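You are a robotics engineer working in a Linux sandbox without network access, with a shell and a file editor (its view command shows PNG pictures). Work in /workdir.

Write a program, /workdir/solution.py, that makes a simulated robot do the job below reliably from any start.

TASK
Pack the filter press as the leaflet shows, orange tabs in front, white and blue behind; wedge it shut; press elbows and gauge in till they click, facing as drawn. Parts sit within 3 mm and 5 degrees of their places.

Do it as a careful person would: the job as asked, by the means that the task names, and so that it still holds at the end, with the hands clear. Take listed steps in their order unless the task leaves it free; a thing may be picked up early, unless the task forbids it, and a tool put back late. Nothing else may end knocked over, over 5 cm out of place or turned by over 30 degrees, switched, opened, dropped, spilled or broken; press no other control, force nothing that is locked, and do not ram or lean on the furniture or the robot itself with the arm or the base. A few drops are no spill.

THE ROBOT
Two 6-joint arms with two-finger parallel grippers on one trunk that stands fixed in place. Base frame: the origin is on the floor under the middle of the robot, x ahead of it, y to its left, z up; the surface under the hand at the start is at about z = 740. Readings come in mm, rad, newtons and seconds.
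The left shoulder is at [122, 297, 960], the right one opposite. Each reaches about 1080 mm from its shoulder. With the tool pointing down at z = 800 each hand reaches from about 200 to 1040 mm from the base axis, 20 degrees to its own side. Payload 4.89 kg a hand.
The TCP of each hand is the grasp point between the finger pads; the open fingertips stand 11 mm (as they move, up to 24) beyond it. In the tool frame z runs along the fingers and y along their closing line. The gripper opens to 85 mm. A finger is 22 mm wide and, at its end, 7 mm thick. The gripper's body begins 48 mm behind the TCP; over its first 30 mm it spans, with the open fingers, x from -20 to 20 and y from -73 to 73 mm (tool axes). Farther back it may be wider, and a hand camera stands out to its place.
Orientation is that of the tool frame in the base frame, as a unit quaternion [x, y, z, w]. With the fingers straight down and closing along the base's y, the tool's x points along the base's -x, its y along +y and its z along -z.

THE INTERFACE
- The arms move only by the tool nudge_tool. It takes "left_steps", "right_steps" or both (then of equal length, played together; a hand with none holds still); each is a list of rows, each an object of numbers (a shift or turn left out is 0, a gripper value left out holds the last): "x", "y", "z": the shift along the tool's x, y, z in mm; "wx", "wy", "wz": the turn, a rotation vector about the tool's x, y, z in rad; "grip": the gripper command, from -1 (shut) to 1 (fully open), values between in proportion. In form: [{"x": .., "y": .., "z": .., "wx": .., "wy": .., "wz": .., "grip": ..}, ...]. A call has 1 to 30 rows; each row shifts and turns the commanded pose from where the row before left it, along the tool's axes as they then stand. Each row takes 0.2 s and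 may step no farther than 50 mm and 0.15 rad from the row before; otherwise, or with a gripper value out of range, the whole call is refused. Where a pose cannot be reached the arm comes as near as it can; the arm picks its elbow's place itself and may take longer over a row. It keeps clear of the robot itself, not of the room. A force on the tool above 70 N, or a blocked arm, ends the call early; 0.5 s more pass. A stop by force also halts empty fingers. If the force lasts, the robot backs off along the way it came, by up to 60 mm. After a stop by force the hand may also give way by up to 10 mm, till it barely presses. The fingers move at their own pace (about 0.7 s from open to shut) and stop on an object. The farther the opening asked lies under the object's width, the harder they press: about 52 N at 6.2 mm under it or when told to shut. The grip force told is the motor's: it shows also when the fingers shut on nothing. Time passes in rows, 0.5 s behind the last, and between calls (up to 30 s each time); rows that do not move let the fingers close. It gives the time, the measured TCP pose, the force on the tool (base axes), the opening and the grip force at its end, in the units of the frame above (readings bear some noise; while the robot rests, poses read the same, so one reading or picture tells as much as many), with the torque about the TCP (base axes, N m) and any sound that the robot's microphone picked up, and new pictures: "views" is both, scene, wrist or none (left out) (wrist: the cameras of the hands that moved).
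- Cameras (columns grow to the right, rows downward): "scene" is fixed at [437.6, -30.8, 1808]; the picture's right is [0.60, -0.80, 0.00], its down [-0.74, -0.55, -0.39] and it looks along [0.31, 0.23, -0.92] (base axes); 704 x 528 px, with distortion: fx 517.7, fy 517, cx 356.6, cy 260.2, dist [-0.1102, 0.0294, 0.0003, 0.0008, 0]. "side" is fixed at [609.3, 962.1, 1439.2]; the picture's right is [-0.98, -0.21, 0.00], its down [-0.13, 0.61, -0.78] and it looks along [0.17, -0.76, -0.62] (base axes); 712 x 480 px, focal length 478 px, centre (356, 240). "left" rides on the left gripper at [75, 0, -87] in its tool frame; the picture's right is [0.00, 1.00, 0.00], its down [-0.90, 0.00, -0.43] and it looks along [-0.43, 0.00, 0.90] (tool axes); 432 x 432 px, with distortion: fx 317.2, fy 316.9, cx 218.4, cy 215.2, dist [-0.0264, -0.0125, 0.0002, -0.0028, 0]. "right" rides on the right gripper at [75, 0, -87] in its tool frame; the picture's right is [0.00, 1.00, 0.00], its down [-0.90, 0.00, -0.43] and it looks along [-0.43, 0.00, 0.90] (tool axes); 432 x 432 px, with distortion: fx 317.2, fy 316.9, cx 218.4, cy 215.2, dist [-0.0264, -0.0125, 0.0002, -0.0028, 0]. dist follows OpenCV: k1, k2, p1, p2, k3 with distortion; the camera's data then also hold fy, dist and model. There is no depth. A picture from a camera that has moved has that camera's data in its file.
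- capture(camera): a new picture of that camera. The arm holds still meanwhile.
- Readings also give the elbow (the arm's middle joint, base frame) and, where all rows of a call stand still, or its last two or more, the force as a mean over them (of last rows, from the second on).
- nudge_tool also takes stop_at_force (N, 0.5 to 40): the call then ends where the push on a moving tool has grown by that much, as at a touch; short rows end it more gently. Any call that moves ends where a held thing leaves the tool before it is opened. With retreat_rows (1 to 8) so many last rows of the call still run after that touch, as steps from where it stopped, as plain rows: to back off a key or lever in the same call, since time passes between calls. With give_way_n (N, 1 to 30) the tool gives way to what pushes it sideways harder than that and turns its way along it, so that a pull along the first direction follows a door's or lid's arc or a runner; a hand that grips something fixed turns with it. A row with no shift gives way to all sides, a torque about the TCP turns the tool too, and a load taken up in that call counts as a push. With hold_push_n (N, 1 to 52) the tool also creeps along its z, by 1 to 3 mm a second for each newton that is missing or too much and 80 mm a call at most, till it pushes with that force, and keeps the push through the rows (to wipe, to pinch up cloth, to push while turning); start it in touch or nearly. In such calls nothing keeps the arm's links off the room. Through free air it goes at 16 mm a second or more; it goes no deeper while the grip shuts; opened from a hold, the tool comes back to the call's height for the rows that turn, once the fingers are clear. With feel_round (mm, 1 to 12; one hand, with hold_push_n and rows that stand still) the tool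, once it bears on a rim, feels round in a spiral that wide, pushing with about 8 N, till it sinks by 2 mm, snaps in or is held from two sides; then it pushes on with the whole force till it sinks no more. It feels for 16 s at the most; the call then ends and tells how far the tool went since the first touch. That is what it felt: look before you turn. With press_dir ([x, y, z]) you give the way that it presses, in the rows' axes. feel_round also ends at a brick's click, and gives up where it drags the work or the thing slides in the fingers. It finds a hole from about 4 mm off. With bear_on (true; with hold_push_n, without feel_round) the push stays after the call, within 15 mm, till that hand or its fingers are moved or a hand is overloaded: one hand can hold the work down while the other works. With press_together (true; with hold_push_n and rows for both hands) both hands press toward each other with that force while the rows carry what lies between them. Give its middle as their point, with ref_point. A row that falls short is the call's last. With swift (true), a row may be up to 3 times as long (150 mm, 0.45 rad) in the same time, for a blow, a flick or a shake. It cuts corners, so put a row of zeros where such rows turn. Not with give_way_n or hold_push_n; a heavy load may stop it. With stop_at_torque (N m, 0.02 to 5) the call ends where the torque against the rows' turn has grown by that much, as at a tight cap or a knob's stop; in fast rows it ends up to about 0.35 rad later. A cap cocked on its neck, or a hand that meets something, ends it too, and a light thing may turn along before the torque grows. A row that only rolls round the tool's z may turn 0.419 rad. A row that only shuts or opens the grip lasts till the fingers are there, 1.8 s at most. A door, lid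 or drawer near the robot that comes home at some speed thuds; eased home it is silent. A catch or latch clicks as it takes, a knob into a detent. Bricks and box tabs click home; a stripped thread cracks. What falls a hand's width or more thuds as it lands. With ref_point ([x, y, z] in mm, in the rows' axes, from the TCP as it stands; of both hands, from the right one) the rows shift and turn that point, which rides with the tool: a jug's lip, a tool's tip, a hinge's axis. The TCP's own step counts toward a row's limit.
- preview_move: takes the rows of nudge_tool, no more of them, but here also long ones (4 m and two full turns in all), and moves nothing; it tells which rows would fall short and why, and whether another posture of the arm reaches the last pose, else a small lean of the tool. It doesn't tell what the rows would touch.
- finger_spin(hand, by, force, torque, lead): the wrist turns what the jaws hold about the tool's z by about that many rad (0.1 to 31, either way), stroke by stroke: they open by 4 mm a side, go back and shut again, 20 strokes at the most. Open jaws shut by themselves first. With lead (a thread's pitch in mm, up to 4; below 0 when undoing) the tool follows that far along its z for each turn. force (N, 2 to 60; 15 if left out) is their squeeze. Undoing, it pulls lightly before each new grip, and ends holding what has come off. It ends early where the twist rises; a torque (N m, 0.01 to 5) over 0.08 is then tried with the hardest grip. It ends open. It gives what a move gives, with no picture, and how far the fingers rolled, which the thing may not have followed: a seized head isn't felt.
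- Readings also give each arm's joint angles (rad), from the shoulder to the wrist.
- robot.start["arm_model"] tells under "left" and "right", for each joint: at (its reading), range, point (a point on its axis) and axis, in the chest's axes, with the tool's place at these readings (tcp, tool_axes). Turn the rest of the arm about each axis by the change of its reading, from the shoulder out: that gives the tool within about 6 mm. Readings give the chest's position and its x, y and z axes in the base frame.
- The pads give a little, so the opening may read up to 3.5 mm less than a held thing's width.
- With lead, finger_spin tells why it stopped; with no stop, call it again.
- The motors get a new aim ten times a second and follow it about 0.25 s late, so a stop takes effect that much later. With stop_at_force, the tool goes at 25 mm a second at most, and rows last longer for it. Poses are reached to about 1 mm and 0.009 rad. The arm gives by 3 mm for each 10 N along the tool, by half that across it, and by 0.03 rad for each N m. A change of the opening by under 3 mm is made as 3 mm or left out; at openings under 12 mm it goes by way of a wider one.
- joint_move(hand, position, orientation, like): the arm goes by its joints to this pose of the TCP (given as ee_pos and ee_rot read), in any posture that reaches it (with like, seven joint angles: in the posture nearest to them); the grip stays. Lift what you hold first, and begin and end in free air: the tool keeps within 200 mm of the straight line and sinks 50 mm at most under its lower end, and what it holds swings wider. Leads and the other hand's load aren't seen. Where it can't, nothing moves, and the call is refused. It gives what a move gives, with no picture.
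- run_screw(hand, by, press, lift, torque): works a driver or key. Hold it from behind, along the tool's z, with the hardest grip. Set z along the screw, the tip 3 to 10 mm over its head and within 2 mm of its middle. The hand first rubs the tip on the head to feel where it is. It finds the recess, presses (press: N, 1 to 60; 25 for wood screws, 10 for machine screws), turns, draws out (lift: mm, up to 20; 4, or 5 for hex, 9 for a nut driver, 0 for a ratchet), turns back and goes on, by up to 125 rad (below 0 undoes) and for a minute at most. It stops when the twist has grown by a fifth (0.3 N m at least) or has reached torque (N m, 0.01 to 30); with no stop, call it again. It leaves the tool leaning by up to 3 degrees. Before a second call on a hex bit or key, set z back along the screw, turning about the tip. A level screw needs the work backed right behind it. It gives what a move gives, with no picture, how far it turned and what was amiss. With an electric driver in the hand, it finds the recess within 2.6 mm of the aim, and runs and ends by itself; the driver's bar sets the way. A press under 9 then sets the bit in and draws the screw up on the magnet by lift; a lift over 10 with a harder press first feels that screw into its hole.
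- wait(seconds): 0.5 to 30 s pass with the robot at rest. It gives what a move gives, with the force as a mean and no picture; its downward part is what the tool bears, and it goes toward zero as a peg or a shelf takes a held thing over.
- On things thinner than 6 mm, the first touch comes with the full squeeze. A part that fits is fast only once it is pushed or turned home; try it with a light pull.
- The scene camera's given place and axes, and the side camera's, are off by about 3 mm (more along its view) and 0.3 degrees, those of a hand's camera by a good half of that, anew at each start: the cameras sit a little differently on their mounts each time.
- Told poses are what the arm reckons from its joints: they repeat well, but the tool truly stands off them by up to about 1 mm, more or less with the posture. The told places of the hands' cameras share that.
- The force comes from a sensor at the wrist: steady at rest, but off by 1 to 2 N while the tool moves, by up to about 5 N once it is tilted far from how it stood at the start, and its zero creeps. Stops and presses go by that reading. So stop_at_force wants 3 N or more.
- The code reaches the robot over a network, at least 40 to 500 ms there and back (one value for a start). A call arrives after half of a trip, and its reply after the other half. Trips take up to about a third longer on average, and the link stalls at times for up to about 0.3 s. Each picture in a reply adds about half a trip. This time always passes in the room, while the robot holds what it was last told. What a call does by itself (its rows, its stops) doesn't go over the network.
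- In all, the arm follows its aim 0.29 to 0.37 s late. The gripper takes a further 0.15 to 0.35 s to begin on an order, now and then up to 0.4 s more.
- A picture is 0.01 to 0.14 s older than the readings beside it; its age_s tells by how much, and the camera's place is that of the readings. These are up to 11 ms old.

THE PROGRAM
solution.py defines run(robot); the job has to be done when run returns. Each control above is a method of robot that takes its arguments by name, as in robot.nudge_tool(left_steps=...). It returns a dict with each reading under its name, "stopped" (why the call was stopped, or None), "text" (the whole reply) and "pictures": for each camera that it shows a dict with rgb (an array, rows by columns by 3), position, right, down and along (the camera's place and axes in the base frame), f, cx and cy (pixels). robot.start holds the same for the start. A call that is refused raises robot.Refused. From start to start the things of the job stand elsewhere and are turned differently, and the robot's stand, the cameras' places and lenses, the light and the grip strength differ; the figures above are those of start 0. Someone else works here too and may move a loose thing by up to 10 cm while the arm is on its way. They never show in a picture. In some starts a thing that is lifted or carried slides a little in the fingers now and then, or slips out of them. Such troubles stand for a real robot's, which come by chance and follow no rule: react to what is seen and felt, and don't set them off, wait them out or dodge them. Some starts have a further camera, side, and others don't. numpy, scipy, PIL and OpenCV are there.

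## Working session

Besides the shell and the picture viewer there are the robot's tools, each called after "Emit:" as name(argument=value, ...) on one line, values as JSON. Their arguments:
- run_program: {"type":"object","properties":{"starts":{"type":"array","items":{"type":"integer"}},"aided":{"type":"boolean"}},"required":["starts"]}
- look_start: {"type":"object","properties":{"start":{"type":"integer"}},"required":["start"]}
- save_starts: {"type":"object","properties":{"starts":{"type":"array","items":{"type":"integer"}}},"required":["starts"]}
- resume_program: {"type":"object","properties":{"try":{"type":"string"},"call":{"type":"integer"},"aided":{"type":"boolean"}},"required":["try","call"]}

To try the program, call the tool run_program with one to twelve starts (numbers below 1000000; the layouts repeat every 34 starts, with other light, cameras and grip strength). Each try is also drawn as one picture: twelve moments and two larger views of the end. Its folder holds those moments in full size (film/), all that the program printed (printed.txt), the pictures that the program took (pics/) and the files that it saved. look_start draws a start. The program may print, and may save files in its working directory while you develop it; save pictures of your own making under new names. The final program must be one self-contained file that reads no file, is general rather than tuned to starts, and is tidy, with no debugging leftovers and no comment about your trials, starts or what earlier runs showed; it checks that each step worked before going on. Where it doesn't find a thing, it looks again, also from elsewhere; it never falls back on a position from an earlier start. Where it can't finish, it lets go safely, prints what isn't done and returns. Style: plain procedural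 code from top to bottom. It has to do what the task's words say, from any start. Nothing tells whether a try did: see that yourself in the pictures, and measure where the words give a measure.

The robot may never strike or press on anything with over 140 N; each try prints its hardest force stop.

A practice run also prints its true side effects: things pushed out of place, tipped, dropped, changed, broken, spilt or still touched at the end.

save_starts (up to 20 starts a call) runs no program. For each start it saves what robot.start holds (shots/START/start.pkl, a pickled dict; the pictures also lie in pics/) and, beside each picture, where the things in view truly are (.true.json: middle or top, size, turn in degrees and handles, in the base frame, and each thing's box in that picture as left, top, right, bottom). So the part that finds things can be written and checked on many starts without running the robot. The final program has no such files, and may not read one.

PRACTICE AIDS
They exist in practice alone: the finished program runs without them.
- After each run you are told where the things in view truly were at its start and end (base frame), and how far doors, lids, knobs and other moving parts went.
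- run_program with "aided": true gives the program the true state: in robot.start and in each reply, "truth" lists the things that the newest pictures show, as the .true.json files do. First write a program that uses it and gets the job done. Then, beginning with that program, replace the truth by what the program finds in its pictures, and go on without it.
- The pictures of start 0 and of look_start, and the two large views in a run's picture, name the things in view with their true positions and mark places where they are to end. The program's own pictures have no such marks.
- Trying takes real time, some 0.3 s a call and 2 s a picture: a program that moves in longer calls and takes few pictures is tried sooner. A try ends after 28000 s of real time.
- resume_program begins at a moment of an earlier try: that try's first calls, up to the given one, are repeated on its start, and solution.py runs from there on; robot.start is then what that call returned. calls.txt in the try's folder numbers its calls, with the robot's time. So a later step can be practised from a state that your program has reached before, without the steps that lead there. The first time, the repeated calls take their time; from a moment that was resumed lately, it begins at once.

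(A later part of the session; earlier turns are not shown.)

View /workdir/tmp/a.png

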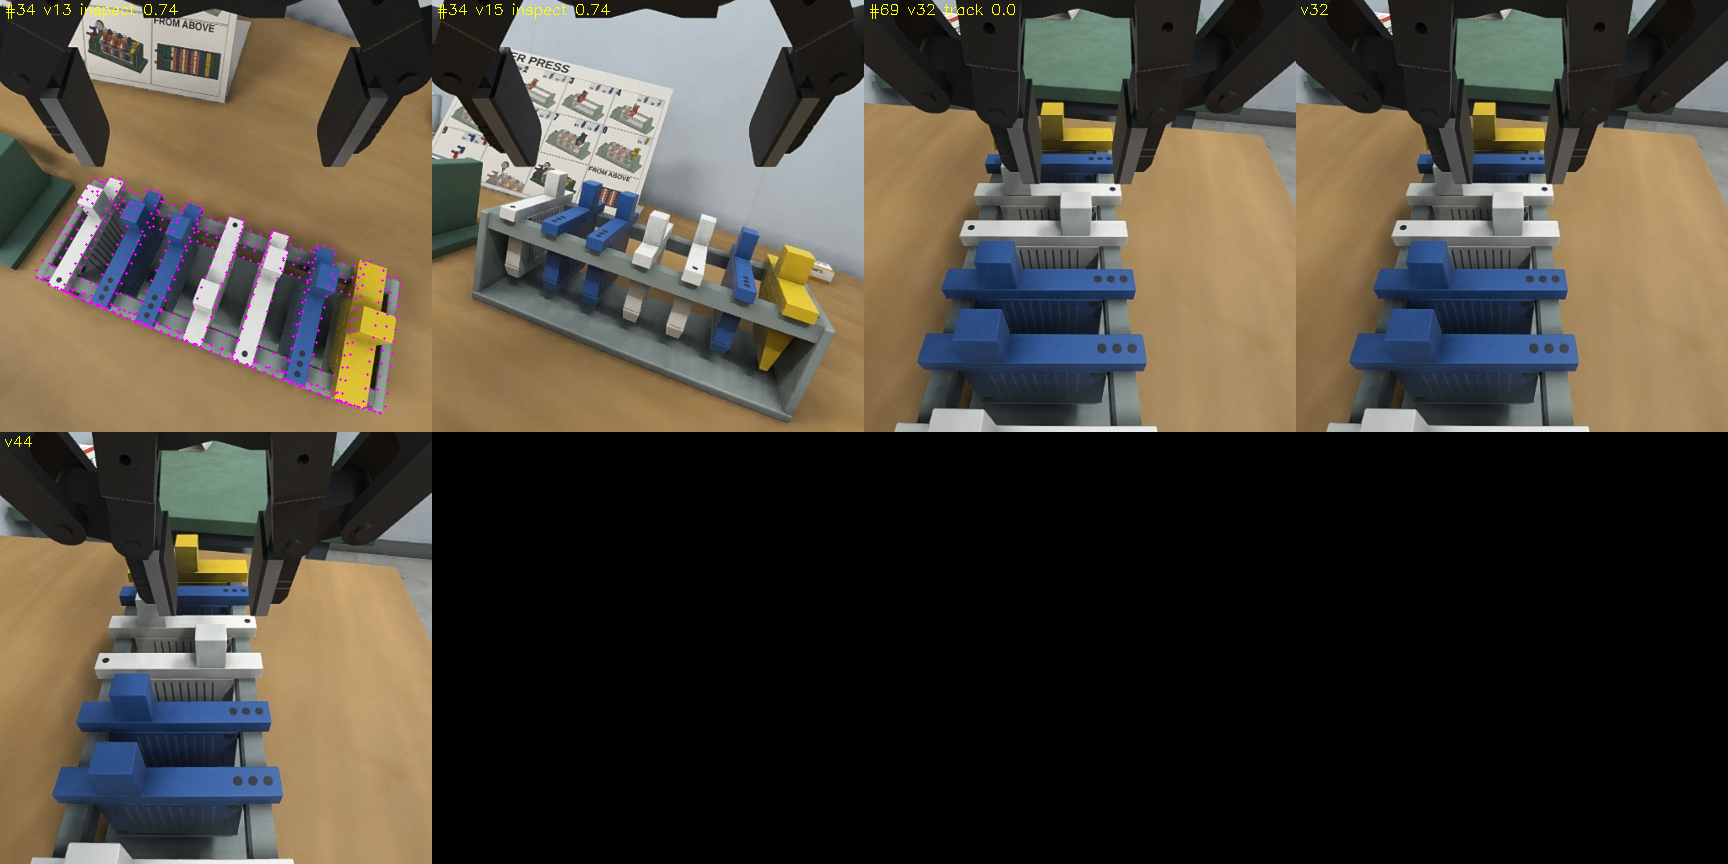

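```bash
cd /workdir; wc -l src/*; cat tmp/ld.py; grep -n "seek" runs/014_start9/log.txt | head -40
```

```text
  304 src/p1_geometry.py
  341 src/p2_vision.py
  293 src/p3_motion.py
  378 src/p4_looking.py
  204 src/p5_planning.py
  304 src/p6_handling.py
  129 src/p9_main.py
 1953 total
# exec(open('/workdir/tmp/ld.py').read()); load('13:2', 276)
import glob,pickle,io,zlib,sys,time
exec(''.join(open(f).read() for f in sorted(glob.glob('/workdir/src/p[0-9]_*.py'))))
np.set_printoptions(precision=2,suppress=True,linewidth=170)
class _Up(pickle.Unpickler):
    def persistent_load(self,k): return shape_of(k)
def load(rs,call,exact=False):
    global D,R
    a=rs.split(':');R=glob.glob(f'/workdir/runs/{int(a[0]):03d}_start{a[1]}')[0];D=pickle.load(open(R+'/dev.pkl','rb'))
    c=max(k for k in D['saves'] if k<=call)
    st,w,seat=_Up(io.BytesIO(zlib.decompress(D['saves'][c]))).load()
    world[:]=w;state.clear();state.update(st,views={});print('loaded',c,seat);return seat
def lean(T): return round(np.degrees(np.arccos(min(1,-T[2,2]))))
def why(hand,part,pose,g):
    tool=pose@g['pose'];print(' lean',lean(tool),'reach',[bool(reachable(hand,part['kind'],pose,[g],s)) for s in(0,1)],'bend',solve_arm(hand,[tool,tool@BACK,shift(Z*rise_of(part['kind']))@tool])[0][:,[2,5]].T)
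    for t in others(part):
        a=clearance(hand,[tool@shift(BACK[:3,3]*s) for s in(0,.25,.6,1)],g['opening'],[t]);b=clearance(hand,[shift(Z*s*rise_of(part['kind']))@tool for s in(0,.3,1)],g['width'],[t])
        if min(a.min(),b.min())<4: print(' ',t['kind'],a,b)
5:[  3     8s    2c]  #1 seek stand [v3] 0.75  -> [754.9, 95.9, 740.0] yaw -84.5 z [-0.0, -0.0, 1.0]
6:[  3     8s    3c]  #2 seek leaflet [v3] 0.83  -> [985.7, 59.6, 740.0] yaw -74.8 z [0.0, 0.0, 1.0]
7:[  3     8s    3c]  #3 seek full frame rack [v3] 0.78  -> [743.1, 401.0, 740.0] yaw 96.4 z [-0.0, -0.0, 1.0]
8:[  3     8s    4c]  #4 seek full plate rack [v3] 0.74  -> [796.6, -267.6, 740.0] yaw 99.7 z [0.0, 0.0, 1.0]
9:[  3     8s    4c]  #5 seek bar [v3] 0.82  -> [641.2, 352.2, 740.0] yaw 90.3 z [-0.0, -0.0, 1.0]
10:[  3     8s    4c]  #6 seek red elbow [v3] 0.84  -> [849.9, 298.6, 748.4] yaw 74.1 z [0.96, -0.27, -0.0]
11:[  3     8s    5c]  #7 seek blue elbow [v3] 0.65  -> [594.9, 106.5, 748.4] yaw 71.8 z [0.95, -0.31, 0.0]
12:[  3     8s    5c]  #8 seek gauge [v3] 0.79  -> [792.0, 599.8, 748.6] yaw 75.3 z [0.97, -0.25, -0.0]
102:[ 19    47s   10c]   #63 seek red elbow [v19] 0.91 moved [-5.6, 0.8, -2.9] [0.1, 1.0, -0.1] -> [845.4, 293.9, 748.4] yaw 75.1 z [0.97, -0.26, 0.0]
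112:[ 23    57s   10c]   #65 seek blue elbow [v23] 0.89 moved [-6.0, 0.9, -3.5] [-0.6, -2.8, 0.1] -> [590.3, 102.1, 748.4] yaw 69.0 z [0.93, -0.36, 0.0]
122:[ 27    67s   11c]   #67 seek gauge [v27] 0.9 moved [-5.5, 0.0, -1.8] [-0.3, 0.7, 0.1] -> [788.8, 594.8, 748.5] yaw 76.0 z [0.97, -0.24, 0.0]
```

```bash
cd /workdir; cat src/p1_geometry* src/p2_vision*
```

```text
"""Pack the filter press, wedge it shut, and press in its elbows and its gauge.

Lengths are in mm, angles in degrees unless they are joint angles. Poses are 4 x 4 matrices.
A thing is a dict with a kind, a shape and a pose; a shape is a set of coloured convex solids.
The shapes serve for finding things in pictures and for keeping the hands clear of them.
"""
import contextlib
import functools
import itertools

import cv2
import numpy as np
from numpy.linalg import inv, norm
from scipy.spatial import ConvexHull
from scipy.spatial.distance import cdist
from scipy.spatial.transform import Rotation

TABLE = 740.0
HANDS = ("left", "right")
OTHER = {"left": "right", "right": "left"}
X, Y, Z = np.eye(3)

# The leaflet: what goes where in the stand's frame (x from head to tail, y from front to back).
PACK = ["white plate", "orange frame", "blue plate", "orange frame"] * 2 + ["white plate", "orange frame", "blue plate"]
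HEAD_FACE = -85.0
SEATS = [(kind, (HEAD_FACE + 7 + 14 * i, 0, 0)) for i, kind in enumerate(PACK)]
SEATS += [("follower", (78, 0, 0)), ("wedge", (98.5, 0, 0))]
SEATS += [("red elbow", (-137, -26, 71)), ("blue elbow", (-137, 26, 71)), ("gauge", (-97, 0, 106))]

# Colour, thickness and the tab's place of all that hangs on the rails.
PLATES = {"white plate": ("pale", 14, 20), "blue plate": ("blue", 14, 20), "orange frame": ("orange", 14, -20),
          "follower": ("green", 18, 0), "wedge": ("yellow", 22, 0)}
RACKS = {"frame rack": ["orange frame"] * 5 + ["follower"],
         "plate rack": ["white plate", "blue plate"] * 3 + ["wedge"]}
RACK_PITCH = 38.0
ARM_RADIUS = 62.0

state = {}
world = []


class Trouble(Exception):
    """A step did not work."""


class NoWay(Trouble):
    """An arm cannot get to where it is wanted."""


class Mishap(Trouble):
    """Things may no longer be where they were thought to be."""


# ---------------------------------------------------------------- poses

def shift(offset):
    pose = np.eye(4)
    pose[:3, 3] = offset
    return pose


BACK = shift((0, 0, -65))


def turn(axis, degrees, about=(0, 0, 0)):
    pose = np.eye(4)
    pose[:3, :3] = cv2.Rodrigues(np.radians(degrees) * np.asarray(axis, float))[0]
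    pose[:3, 3] = about - pose[:3, :3] @ about
    return pose


def unit(vector):
    return vector / (norm(vector, axis=-1, keepdims=True) + 1e-12)


def ranked(options):
    """Tuples in the order of their first item, a cost."""
    return sorted(options, key=lambda option: option[0])


def pointing(z, y, position):
    """The pose with these z and y axes."""
    pose = shift(position)
    pose[:3, :3] = np.column_stack([np.cross(y, z), y, z])
    return pose


def carry(pose, points):
    return np.asarray(points, float) @ pose[:3, :3].T + pose[:3, 3]


def rotation_vector(pose):
    return Rotation.from_matrix(pose[..., :3, :3]).as_rotvec()


def apart(a, b, point=(0, 0, 0)):
    """Distance (at a point of the thing) and angle between two poses."""
    return norm(carry(a, point) - carry(b, point)), np.degrees(norm(rotation_vector(inv(a) @ b)))


def steps(start, goal, length=20.0, angle=6.0):
    """Poses along the straight way from start to goal, without the start."""
    distance, degrees = apart(start, goal)
    count = int(max(1, np.ceil(distance / length), np.ceil(degrees / angle)))
    axis = unit(rotation_vector(inv(start) @ goal))
    return [shift((goal - start)[:3, 3] * part) @ start @ turn(axis, degrees * part)
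            for part in np.arange(1, count + 1) / count]


# ---------------------------------------------------------------- shapes

# How the materials look when the table has its usual colour: redness, yellowness and their spread.
TINTS = {"wood": (0.115, 0.245, 0.045), "orange": (0.31, 0.44, 0.09), "red": (0.56, 0.06, 0.13),
         "blue": (-0.30, -0.30, 0.12), "green": (-0.19, 0.11, 0.065), "yellow": (0.08, 0.62, 0.10),
         "neutral": (-0.01, 0.01, 0.045)}
# Each colour is made of tints, each between a darkest and a brightest value.
COLOURS = {name: [(name, 0, 999)] for name in ("wood", "orange", "red", "blue", "yellow")}
COLOURS.update({"green": [("green", 0, 150)], "grey": [("neutral", 55, 205), ("green", 100, 205)],
                "white": [("neutral", 130, 999)], "pale": [("neutral", 75, 999)], "black": [("neutral", 0, 110)], "plain": []})
COLOURS.update({"brass": COLOURS["yellow"] + COLOURS["orange"], "frame rack": COLOURS["orange"] + COLOURS["green"],
                "plate rack": [("neutral", 170, 999)] + COLOURS["blue"] + COLOURS["yellow"]})
CHANNELS = list(COLOURS)


def prism(colour, corners, low, high, axis=2, smooth=False):
    """A convex outline in the two axes that follow the given one, drawn out along that axis."""
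    corners = np.asarray(corners, float)
    return CHANNELS.index(colour), corners[ConvexHull(corners).vertices], low, high, axis, smooth


def box(colour, xs, ys, zs):
    return prism(colour, list(itertools.product(xs, ys)), *zs)


def circle(centre, radius, count):
    angles = (np.arange(count) + 0.5) * 2 * np.pi / count
    return centre + radius * np.column_stack([np.cos(angles), np.sin(angles)])


def cylinder(colour, centre, radius, low, high, axis=2):
    return prism(colour, circle(centre, radius, 24), low, high, axis, True)


def spread(low, high, spacing):
    count = max(1, round((high - low) / spacing))
    return low + (high - low) * (np.arange(count) + 0.5) / count


def sample_solid(solid, spacing):
    """Planes, edge samples (point, tangent, both normals) and skin samples (point, normal) of a solid."""
    _, corners, low, high, axis, smooth = solid
    sides = np.roll(corners, -1, axis=0) - corners
    along = np.column_stack([unit(sides), np.zeros(len(sides))])
    normals = np.cross(along, Z)
    edges, sharp, skin = [], [], []
    for i, corner in enumerate(corners):
        spots = corner + np.outer(spread(0, norm(sides[i]), spacing), along[i, :2])
        rim = [[(*spot, z), along[i], normals[i], cap] for spot in spots for z, cap in ((low, -Z), (high, Z))]
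        upright = [[(*corner, z), Z, normals[i], normals[i - 1]] for z in spread(low, high, spacing)]
        edges += rim + upright
        sharp += [True] * len(rim) + [not smooth] * len(upright)
        if not smooth or i % 2 == 0:
            skin += [[(*spot, z), normals[i]] for spot in spots for z in spread(low, high, spacing)]
    offsets = (normals[:, :2] * corners).sum(1)
    for spot in itertools.product(*(spread(a, b, spacing) for a, b in zip(corners.min(0), corners.max(0)))):
        if (normals[:, :2] @ spot < offsets).all():
            skin += [[(*spot, low), -Z], [(*spot, high), Z]]
    planes = np.column_stack([np.roll([*normals, -Z, Z], axis + 1, axis=1), -np.r_[offsets, -low, high]])
    points = [(*corner, z) for corner in corners for z in (low, high)]
    edges, skin, points = (np.roll(rows, axis + 1, axis=-1) for rows in (edges, skin, points))
    return planes, edges, np.array(sharp), skin, points


def make_shape(solids, spacing):
    planes, edges, sharp, skin, corners = zip(*(sample_solid(solid, spacing) for solid in solids))
    edge_colour, skin_colour = (np.repeat([solid[0] for solid in solids], [len(rows) for rows in samples])
                                for samples in (edges, skin))
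    shape = dict(planes=np.vstack(planes), first=np.cumsum([0] + [len(rows) for rows in planes[:-1]]),
                 colours=np.array([solid[0] for solid in solids]))
    edges, sharp, skin, corners = (np.concatenate(rows) for rows in (edges, sharp, skin, corners))
    lean = 0.3 * (edges[:, 2] - edges[:, 3]) + 0.02 * (edges[:, 2] + edges[:, 3])
    real = (depth(shape, edges[:, 0] + lean) > 0) & (depth(shape, edges[:, 0] - lean + 0.04 * (edges[:, 2] + edges[:, 3])) > 0)
    bare = depth(shape, skin[:, 0] + 0.3 * skin[:, 1]) > 0
    shape.update(edges=edges[real], sharp=sharp[real], edge_colour=edge_colour[real], skin=skin[bare],
                 skin_colour=skin_colour[bare], low=corners.min(0), high=corners.max(0),
                 hull=np.vstack([corners, edges[real & sharp, 0]]), middle=(corners.min(0) + corners.max(0)) / 2)
    return shape


def depth(shape, points):
    """How far the points lie outside a shape, at least."""
    return np.maximum.reduceat(points @ shape["planes"][:, :3].T + shape["planes"][:, 3], shape["first"], 1).min(1)


def plate_solids(kind):
    colour, thickness, tab = PLATES[kind]
    faces = (-thickness / 2, thickness / 2)
    solids = [box(colour, faces, (-52, 52), (85.5, 95)), box(colour, faces, (tab - 9, tab + 9), (95, 119))]
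    if kind == "wedge":
        return solids + [prism(colour, [(85.5, -11), (85.5, 11), (72, -11), (72, 11), (26, -3), (26, 3)], -35, 35, 1)]
    foot = [(-35, 35), (35, 35), (-28, 25), (28, 25)]
    if kind == "orange frame":
        return solids + [prism(colour, foot, *faces, 0), *(box(colour, faces, ys, (35, 85.5)) for ys in ((-35, -25), (25, 35)))]
    return solids + [prism(colour, foot + [(-35, 85.5), (35, 85.5)], *faces, 0)]


def rack_solids(kind):
    end = len(RACKS[kind]) * RACK_PITCH / 2
    solids = [box("grey", (-end, end), (-50, 50), (0, 6))]
    for side in (-1, 1):
        solids += [box("grey", (side * end, side * (end + 7)), (-50, 50), (0, 85)),
                   box("grey", (-end, end), (side * 38, side * 48), (70, 85))]
    return solids


def rack_slots(kind):
    return (np.arange(len(RACKS[kind])) - (len(RACKS[kind]) - 1) / 2) * RACK_PITCH


@functools.cache
def shape_of(kind):
    if kind in PLATES:
        return make_shape(plate_solids(kind), 5)
    if kind in RACKS:
        return make_shape(rack_solids(kind), 9)
    if kind.startswith("full "):
        lugs = [box(kind[5:], (x - 7, x + 7), (-52, 52), (85.5, 95)) for x in rack_slots(kind[5:])]
        return make_shape(rack_solids(kind[5:]) + lugs, 9)
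    if kind.endswith("elbow"):
        colour = kind.split()[0]
        return make_shape([cylinder(colour, (0, 0), 8.4, 0, 26.7), cylinder(colour, (0, 0), 4.9, -8.6, 0),
                           cylinder(colour, (0, 19), 4.2, -29.7, -6, 0)], 2.5)
    if kind == "gauge":
        return make_shape([cylinder("black", (35, 0), 21.7, -8, 8, 1), cylinder("white", (35, 0), 19, -8.4, -8, 1),
                           cylinder("brass", (0, 0), 3.5, 8.2, 14),
                           cylinder("brass", (0, 0), 8.5, 0, 8.2), cylinder("brass", (0, 0), 4.9, -8.6, 0)], 3)
    if kind == "stand":
        return make_shape([
            box("green", (-155, 155), (-57.5, 57.5), (0, 14.5)), box("green", (-109, -85), (-50, 50), (14.5, 96)),
            box("green", (110, 130), (-50, 50), (14.5, 95)), box("green", (-152, -109), (-41.5, 41.5), (14.5, 61)),
            box("plain", (-85, 110), (-48, -38), (70.5, 85.4)), box("plain", (-85, 110), (38, 48), (70.5, 85.4)),
            box("plain", (-85, 110), (-44, 44), (14.5, 17)), cylinder("brass", (-97, 0), 9, 96, 106),
            cylinder("red", (-137, -26), 9, 61, 71), cylinder("blue", (-137, 26), 9, 61, 71)], 7)
    if kind == "pad edges":
        return make_shape([box("plain", xs, np.multiply(ys, side), zs) for side in (-1, 1) for xs, ys, zs in (
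            ((10.9, 11), (44.2, 49.3), (-26.3, 7.8)), ((-11, -10.9), (42.8, 42.9), (-24, 4)))], 1.5)
    if kind == "bar":
        return make_shape([box("grey", (-93, 93), (-22, 22), (0, 17.5))], 7)
    return make_shape([prism("white", [(0, 0), (148.5, 257.2), (150.5, 256.2), (2, -1)], -210, 210, 0)], 20)


def new_thing(kind, pose=None):
    return dict(kind=kind, shape=shape_of(kind), pose=pose, on=None, seat=None, clicked=False, tries=0, redo=False)


def middle(thing):
    return carry(thing["pose"], thing["shape"]["middle"])


def size_of(thing):
    return norm(thing["shape"]["high"] - thing["shape"]["low"])


def others(*things):
    """All located things but these."""
    return [thing for thing in world if thing["pose"] is not None and not any(thing is one for one in things)]


def fingertip(width):
    """How far the fingertips stand beyond the TCP."""
    return np.sqrt(57.5 ** 2 - (width / 2 - 5.7) ** 2) - 33.4


@functools.cache
def gripper_shape(width):
    tip, inner = fingertip(width), width / 2
    swing = np.arcsin(37 / 57.5) - np.arcsin((inner - 5.7) / 57.5)
    knuckle = np.array([inner + 7.5, tip - 44.5])
    heel = knuckle + (18, -6.5)
    crank = np.array([30.6 + 31.7 * np.cos(swing - 0.12), -85 + 31.7 * np.sin(swing - 0.12)])
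    fingers = []
    solids = [prism("black", [(-20, -48), (20, -48), (-43, -85), (43, -85), (-43, -98), (43, -98)], -18, 18, 0),
              prism("black", circle((0, 0), 42, 10), -220, -96), box("black", (-56, -30), (-21, 21), (-120, -79)),
              prism("black", [(-85, 91), (-98, 64), (-119, 74), (-106, 101), (-125, 38), (-112, 38)], -22, 22, 1)]
    for side in ((-1, 1), (1, 1)):
        def link(*joints):
            return np.vstack([circle(joint, 6.5, 8) for joint in joints]) * side
        back = [(inner + 7, tip - 5), (inner + 12, tip - 9), (inner + 15, tip - 40), (inner + 7, tip - 40)]
        pad = [(z, x * sign) for z, x in ((tip - 37.5, 11), (tip - 3, 11), (tip, 8)) for sign in (-1, 1)]
        fingers += [prism("black", pad, *sorted((side[0] * inner, side[0] * (inner + 6.8))), 1),
                    prism("black", np.multiply(back, side), -8, 8, 0)]
        solids += [prism("black", link(knuckle + (2, 8), heel), -8, 8, 0),
                   prism("black", link(knuckle, (14, -80)), -18, 18, 0),
                   prism("black", link(heel, crank), -12, 12, 0),
                   prism("black", link(crank, (30.6, -85)), -12, 12, 0)]
    shape = make_shape(fingers + solids, 20)
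    shape["hull"] = np.unique(np.vstack([shape["hull"], make_shape(fingers, 6)["hull"]]).round(1), axis=0)
    return shape


def gripper(pose, width):
    return dict(kind="gripper", shape=gripper_shape(round(min(max(width, 0), 85))), pose=pose)


# ---------------------------------------------------------------- pictures

# How far a fit may shift a thing along three axes and turn it about them.
STANDING = (10, 10, 0.5, 0.1, 0.1, 5)
SETTLED = (3, 3, 0.3, 0.05, 0.05, 1)
LYING = (10, 10, 0.5, 2, 2, 10)
HANGING = (5, 3, 1, 1, 3, 3)
PLUGGED = (1, 1, 4, 1, 1, 10)
FREE = (5, 5, 5, 8, 8, 8)


def project(view, points):
    local = (points - view["pose"][:3, 3]) @ view["pose"][:3, :3]
    x, y = (np.clip(local[..., i] / np.maximum(local[..., 2], 1), -1.3, 1.3) for i in (0, 1))
    k1, k2, p1, p2, k3 = view["dist"]
    r = x * x + y * y
    scale = 1 + r * (k1 + r * (k2 + r * k3))
    return np.stack([x * scale + 2 * p1 * x * y + p2 * (r + 2 * x * x),
                     y * scale + 2 * p2 * x * y + p1 * (r + 2 * y * y)], -1) * view["focal"] + view["centre"]


def colour_at(view, pixels, channel):
    """How well the pixels match a colour, 0 to 1; nothing matches outside the picture."""
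    pixels = np.clip(pixels + 0.5, 0, view["size"] - 1).astype(int)
    return view["colours"][pixels[..., 1], pixels[..., 0], channel]


def tints(rgb):
    red, green, blue = np.moveaxis(rgb, -1, 0)
    return (red - green) / (red + green + 15), (green - blue) / (green + blue + 15)
< truncated lines 335-361 >
...rk, bright - light) / 20 + 0.5, 0, 1)
                     for name, dark, bright in parts), 0 * total) / total for parts in COLOURS.values()]
    colours = np.pad(np.stack(channels, -1)[1:-1, 1:-1], ((1, 1), (1, 1), (0, 0)))
    return dict(pose=pointing(picture["along"], picture["down"], picture["position"]), colours=colours,
                focal=np.array([picture["f"], picture.get("fy", picture["f"])]), centre=(picture["cx"], picture["cy"]),
                dist=picture.get("dist", np.zeros(5)), size=np.array(rgb.shape[1::-1]), hands=list(hands), slack=slack,
                lab=cv2.cvtColor(np.clip(rgb / 300, 0, 1), cv2.COLOR_RGB2Lab))


def first_hit(eye, points, things, grow=-0.3):
    """At which share of its way the ray to each point meets one of the things (1 if it does not), and which colour."""
    share, colour = np.ones(len(points)), np.full(len(points), CHANNELS.index("wood"))
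    for thing in things:
        shape, local = thing["shape"], inv(thing["pose"])
        origin = carry(local, eye)
        rays = carry(local, points) - origin + 1e-9
        walls = (shape["low"] - abs(grow) - origin) / rays, (shape["high"] + abs(grow) - origin) / rays
        near = np.flatnonzero(np.minimum(*walls).max(1).clip(0) < np.minimum(np.maximum(*walls).min(1), share))
        if len(near):
            slope = rays[near] @ shape["planes"][:, :3].T + 1e-12
            cross = (grow - shape["planes"] @ np.r_[origin, 1]) / slope
            enter = np.maximum.reduceat(np.where(slope < 0, cross, 0), shape["first"], 1).clip(0)
            enter[enter >= np.minimum.reduceat(np.where(slope > 0, cross, 1), shape["first"], 1)] = 1
            nearer = enter.min(1) < share[near]
            share[near[nearer]], colour[near[nearer]] = enter[nearer].min(1), shape["colours"][enter[nearer].argmin(1)]
    return share, colour


def hidden(eye, points, things, grow=-0.3):
    """Which of the points lie behind or in one of the things."""
    return first_hit(eye, points, things, grow)[0] < 1


def in_sight(view, points, group):
    pixels = project(view, points)
    seen = (pixels > 4).all(1) & (pixels < view["size"] - 5).all(1)
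    eye = view["pose"][:3, 3]
    seen[seen] = ~hidden(eye, points[seen], group + others(*group) + view["hands"])
    return seen


def gather(group, samples, colours):
    """The edge or skin samples of some things in the base frame, and their colours."""
    rows = [thing["shape"][samples] @ thing["pose"][:3, :3].T for thing in group]
    for row, thing in zip(rows, group):
        row[:, 0] += thing["pose"][:3, 3]
    return np.concatenate(rows), np.concatenate([thing["shape"][colours] for thing in group])


def thinned(keep, colour, most):
    """The same choice of samples, but not many more than so many of each colour."""
    counts = np.bincount(colour[keep], minlength=len(CHANNELS))
    return keep & (np.arange(len(keep)) * 0.618 % 1 * counts[colour] < most)


def visible_skin(view, group):
    skin, colour = gather(group, "skin", "skin_colour")
    keep = (unit(view["pose"][:3, 3] - skin[:, 0]) * skin[:, 1]).sum(1) > 0.25
    keep = thinned(keep & (colour != CHANNELS.index("plain")), colour, 200)
    keep[keep] = in_sight(view, skin[keep, 0], group)
    return skin[keep, 0], colour[keep]


def visible_edges(view, group):
    """Points, tangents and colours of the edges in sight, and the way out of the outline where they lie on it."""
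    edges, colour = gather(group, "edges", "edge_colour")
    sight = unit(view["pose"][:3, 3] - edges[:, 0])
    facing = (edges[:, 2:] * sight[:, None]).sum(2) > 0
    outline = facing[:, 0] != facing[:, 1]
    keep = outline | (facing[:, 0] & np.concatenate([thing["shape"]["sharp"] for thing in group]))
    keep[keep] = in_sight(view, edges[keep, 0], group)
    outward = unit(np.cross(edges[:, 1], sight))
    outward *= (np.sign((outward * (edges[:, 2] + edges[:, 3])).sum(1)) * outline)[:, None]
    return edges[keep, 0], edges[keep, 1], colour[keep], outward[keep]


def find_edges(view, points, tangents, colour, reach):
    """For each edge sample: how far off the picture's edge lies, across which direction, and how clear it is."""
    pixels = project(view, points)
    along = unit(project(view, points + tangents) - pixels)
    across = along[:, ::-1] * (-1, 1)
    offsets = np.arange(-np.ceil(reach) - 2, np.ceil(reach) + 2.1, 0.5)
    line = pixels[:, None] + offsets[:, None] * across[:, None]
    profile = sum(cv2.remap(view["lab"], (line + i * along[:, None]).astype(np.float32), None, cv2.INTER_LINEAR,
                            borderMode=cv2.BORDER_REPLICATE) for i in (-1, 0, 1)) / 3
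    slope = norm(profile[:, 2:] - profile[:, :-2], axis=2)
    before, here, after = slope[:, 2:-4], slope[:, 3:-3], slope[:, 4:-2]
    match = colour_at(view, line, colour[:, None])
    own = np.maximum(match[:, :-8], match[:, 8:]) + abs(match[:, :-8] - match[:, 8:])
    merit = np.sqrt(here) * (here >= before) * (here > after) * (0.4 + own)
    merit *= np.exp(-0.5 * (offsets[4:-4] / (0.8 * reach)) ** 2)
    best = np.arange(len(points)), merit.argmax(1)
    before, here, after = before[best], here[best], after[best]
    gap = offsets[4:-4][best[1]] + np.clip(0.25 * (before - after) / np.minimum(before - 2 * here + after, -1e-6), -1, 1)
    return gap, across, np.clip((here - 0.8) / 3, 0, 1) * (merit[best] > 0)


def put(group, poses, motion=np.eye(4)):
    for thing, pose in zip(group, poses):
        thing["pose"] = motion @ pose


def fit(group, views, freedom, axes=None, reaches=(7, 5, 3.5, 2.5, 2, 1.5, 1.5)):
    """Move the things as one, so that their edges lie on those in the views.

    freedom tells how far they may shift along and turn about the axes: by default the base's, in their middle.
    """
    axes = shift(middle(group[0])) if axes is None else axes
    slacks = [view["slack"] * norm(view["pose"][:3, 3] - middle(group[0])) for view in views]
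    prior = np.r_[freedom, np.repeat(slacks, 2)] ** -2.0
    values, motion, poses = np.zeros(len(prior)), np.eye(4), [thing["pose"] for thing in group]
    for index, reach in enumerate(reaches):
        if index % 3 == 0:
            samples, sampled_at = [visible_edges(view, group) for view in views], motion
        since = motion @ inv(sampled_at)
        slopes, gaps, weights = [], [], []
        for i, (view, (points, tangents, colour, _)) in enumerate(zip(views, samples)):
            if len(points) == 0:
                continue
            sideways = view["pose"][:3, :2]
            points = carry(since, points) + sideways @ values[6 + 2 * i:8 + 2 * i]
            gap, across, weight = find_edges(view, points, tangents @ since[:3, :3].T, colour, reach)
            pull = np.stack([((project(view, points + 0.1 * axis) - project(view, points)) * across).sum(1)
                             for axis in (X, Y, Z)], 1) / 0.1
            slope = np.zeros((len(points), len(prior)))
            slope[:, :3] = pull @ axes[:3, :3]
            slope[:, 3:6] = np.radians(np.cross(points - carry(axes, values[:3]), pull)) @ axes[:3, :3]
            slope[:, 6 + 2 * i:8 + 2 * i] = pull @ sideways
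            slopes.append(slope), gaps.append(gap), weights.append(weight)
        if not slopes:
            return
        slope, gap, weight = np.vstack(slopes), np.concatenate(gaps), np.concatenate(weights)
        change = np.zeros(len(prior))
        for scale in (1.0, 0.6, 0.4, 0.3, 0.3, 0.3):
            trust = weight / (1 + ((gap - slope @ change) / (scale * reach)) ** 2) ** 2 / 4
            change = np.linalg.solve(slope.T * trust @ slope + np.diag(prior), slope.T @ (trust * gap) - prior * values)
        values += change
        motion = axes @ shift(values[:3]) @ turn(values[3:6], 1) @ inv(axes)
        put(group, poses, motion)


def edge_share(group, views):
    """The share of the things' outline that lies on edges in the views."""
    hits = []
    for view in views:
        points, tangents, colour, outward = visible_edges(view, group)
        outline = outward.any(1)
        if outline.any():
            gap, _, weight = find_edges(view, points[outline], tangents[outline], colour[outline], 2.5)
            hits += list(weight * np.clip(1.6 - abs(gap) / 1.25, 0, 1))
    return np.mean(hits) if len(hits) >= 10 else 0.0


def colour_share(group, views):
    """The share of the things' skin that shows its own colour in the views."""
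    hits = []
    for view in views:
        points, colour = visible_skin(view, group)
        hits += list(colour_at(view, project(view, points), colour))
    return np.mean(hits) if len(hits) >= 5 else 0.0


def agreement(group, views):
    """How well the views bear out the things' poses, 0 to 1."""
    return np.sqrt(edge_share(group, views) * colour_share(group, views))


def colour_scores(view, group, offsets, blur):
    """For each offset of the things: how well their colours fill their outline and end at it."""
    inside, colour = visible_skin(view, group)
    if len(inside) < 5:
        return np.zeros(len(offsets))
    weight = np.bincount(colour)[colour] ** -0.5
    score = colour_at(view, project(view, inside + offsets[:, None]), colour) @ (weight / weight.sum())
    points, _, colour, outward = visible_edges(view, group)
    eye = view["pose"][:3, 3]
    halo = points + outward * blur
    keep = thinned(outward.any(1) & ~hidden(eye, eye + 3 * (halo - eye), group), colour, 80)
    if keep.any():
        score -= 0.6 * colour_at(view, project(view, halo[keep] + offsets[:, None]), colour[keep]).mean(1)
    return score


def grid(reach, spacing, axes=(X, Y)):
    line = np.arange(-(reach // spacing), reach // spacing + 1) * spacing
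    offsets = np.array(list(itertools.product(line, repeat=len(axes)))) @ np.array(axes)
    return offsets[norm(offsets, axis=1) <= reach * 1.1]


def hunt(group, views, motions, offsets, freedom, axes=None, tries=3):
    """Try the things at each motion and offset, fit the likeliest ones and keep the best. Returns its agreement."""
    poses = [thing["pose"] for thing in group]
    blur = 2 + np.sort(norm(offsets, axis=1))[1] / 2
    guesses = []
    for motion in motions:
        put(group, poses, motion)
        scores = sum(colour_scores(view, group, offsets, blur) for view in views)
        guesses.append((-scores.max(), shift(offsets[scores.argmax()]) @ motion))
    results = []
    for _, motion in ranked(guesses)[:tries]:
        put(group, poses, motion)
        fit(group, views, freedom, axes)
        results.append((agreement(group, views), group[0]["pose"] @ inv(poses[0])))
    score, motion = ranked(results)[-1]
    put(group, poses, motion)
    return score


def evidence(view, part, target, radius, count=130):
    """A small picture around a target. For each pixel: how far away the known things are, and how much
    it speaks for each colour rather than for what those things usually look like."""
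    eye = view["pose"][:3, 3]
    ahead = unit(target - eye)
    camera = pointing(ahead, unit(np.cross(ahead, view["pose"][:3, 0])), eye)
    line = np.linspace(-radius, radius, count) / norm(target - eye)
    rays = np.stack(np.meshgrid(line, line, [1.0]), -1).reshape(-1, 3) @ camera[:3, :3].T
    length = (eye[2] - state["table"]) / np.maximum(-rays[:, 2], 0.05)
    ends = eye + rays * length[:, None]
    share, behind = first_hit(eye, ends, others(part) + view["hands"])
    pixels = project(view, ends)
    inside = (pixels > 1).all(1) & (pixels < view["size"] - 2).all(1)
    match = colour_at(view, pixels, slice(None))
    usual = np.zeros_like(match)
    for colour in set(behind[inside]):
        usual[behind == colour] = match[inside & (behind == colour)].mean(0)
    usual = usual.clip(0.05, 0.7)
    odds = np.log((0.3 + 0.4 * match) / (usual * match + (1 - usual) * (1 - match))) * inside[:, None]
    return inv(camera), line, (share * length).reshape(count, count), odds.reshape(count, count, -1)


def likely_poses(part, views, spot, reach):
    """Poses of a part near a spot that explain the colours in the views, found by trial and selection."""
    shape, size, random = part["shape"], size_of(part), np.random.default_rng(0)
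    maps = [evidence(view, part, spot, reach + size / 2) for view in views]
    chosen = np.linspace(0, len(shape["skin"]) - 1, 200).astype(int)
    points, normals = shape["skin"][chosen, 0] - shape["middle"], shape["skin"][chosen, 1]

    def merit(turns, places, samples=slice(None)):
        total = 0
        for to_camera, line, distance, odds in maps:
            axes = (to_camera[:3, :3] @ turns).transpose(0, 2, 1)
            centres = carry(to_camera, places)[:, None]
            local = points[samples] @ axes + centres
            facing = (-(normals[samples] @ axes) * unit(centres)).sum(2).clip(0)
            cells = np.rint((local[..., :2] / local[..., 2:] - line[0]) / (line[1] - line[0])).clip(0, len(line) - 1)
            column, row = np.moveaxis(cells.astype(int), -1, 0)
            seen = local[..., 2] < distance[row, column] + 2
            total += (facing * seen * odds[row, column, shape["skin_colour"][chosen][samples]]).sum(1)
        return total

    turns = Rotation.random(24000, random_state=0).as_matrix()
    places = spot + random.uniform(-reach, reach, (len(turns), 3))
    places[:, 2] = state["table"] + abs(places[:, 2] - state["table"])
    best = np.argsort(-merit(turns, places, slice(None, None, 5)))[:1200]
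    for scale in np.geomspace(1, 0.15, 6):
        turns, places = turns[best], places[best]
        scores = merit(turns, places)
        for _ in range(min(60, 9000 // len(scores))):
            sway = random.normal(0, scale, (len(scores), 6)) * random.uniform(0.1, 1, (len(scores), 1))
            new_turns, new_places = Rotation.from_rotvec(0.7 * sway[:, :3]).as_matrix() @ turns, places + size / 7 * sway[:, 3:]
            new_scores = merit(new_turns, new_places)
            better = new_scores > scores
            turns[better], places[better], scores[better] = new_turns[better], new_places[better], new_scores[better]
        best = np.argsort(-scores)[:len(scores) * 3 // 5]
    poses = []
    for index in best:
        pose = pointing(turns[index, :, 2], turns[index, :, 1], places[index]) @ shift(-shape["middle"])
        if all(sum(apart(pose, other, shape["middle"])) > 18 for other in poses):
            poses.append(pose)
    return poses[:14]


def rummage(part, views, spot, reach):
    """Find a part near a spot, however it lies. Returns its agreement, less a fine for sticking in other things."""
    results = []
    for part["pose"] in likely_poses(part, views, spot, reach):
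        for _ in range(2):
            fit([part], views, FREE)
        hull = carry(part["pose"], part["shape"]["hull"])
        sunk = -gaps(hull, np.zeros(len(hull)), others(part)).min()
        results.append((agreement([part], views) - 0.02 * max(sunk - 3, 0), part["pose"]))
    score, part["pose"] = ranked(results)[-1]
    return score
```

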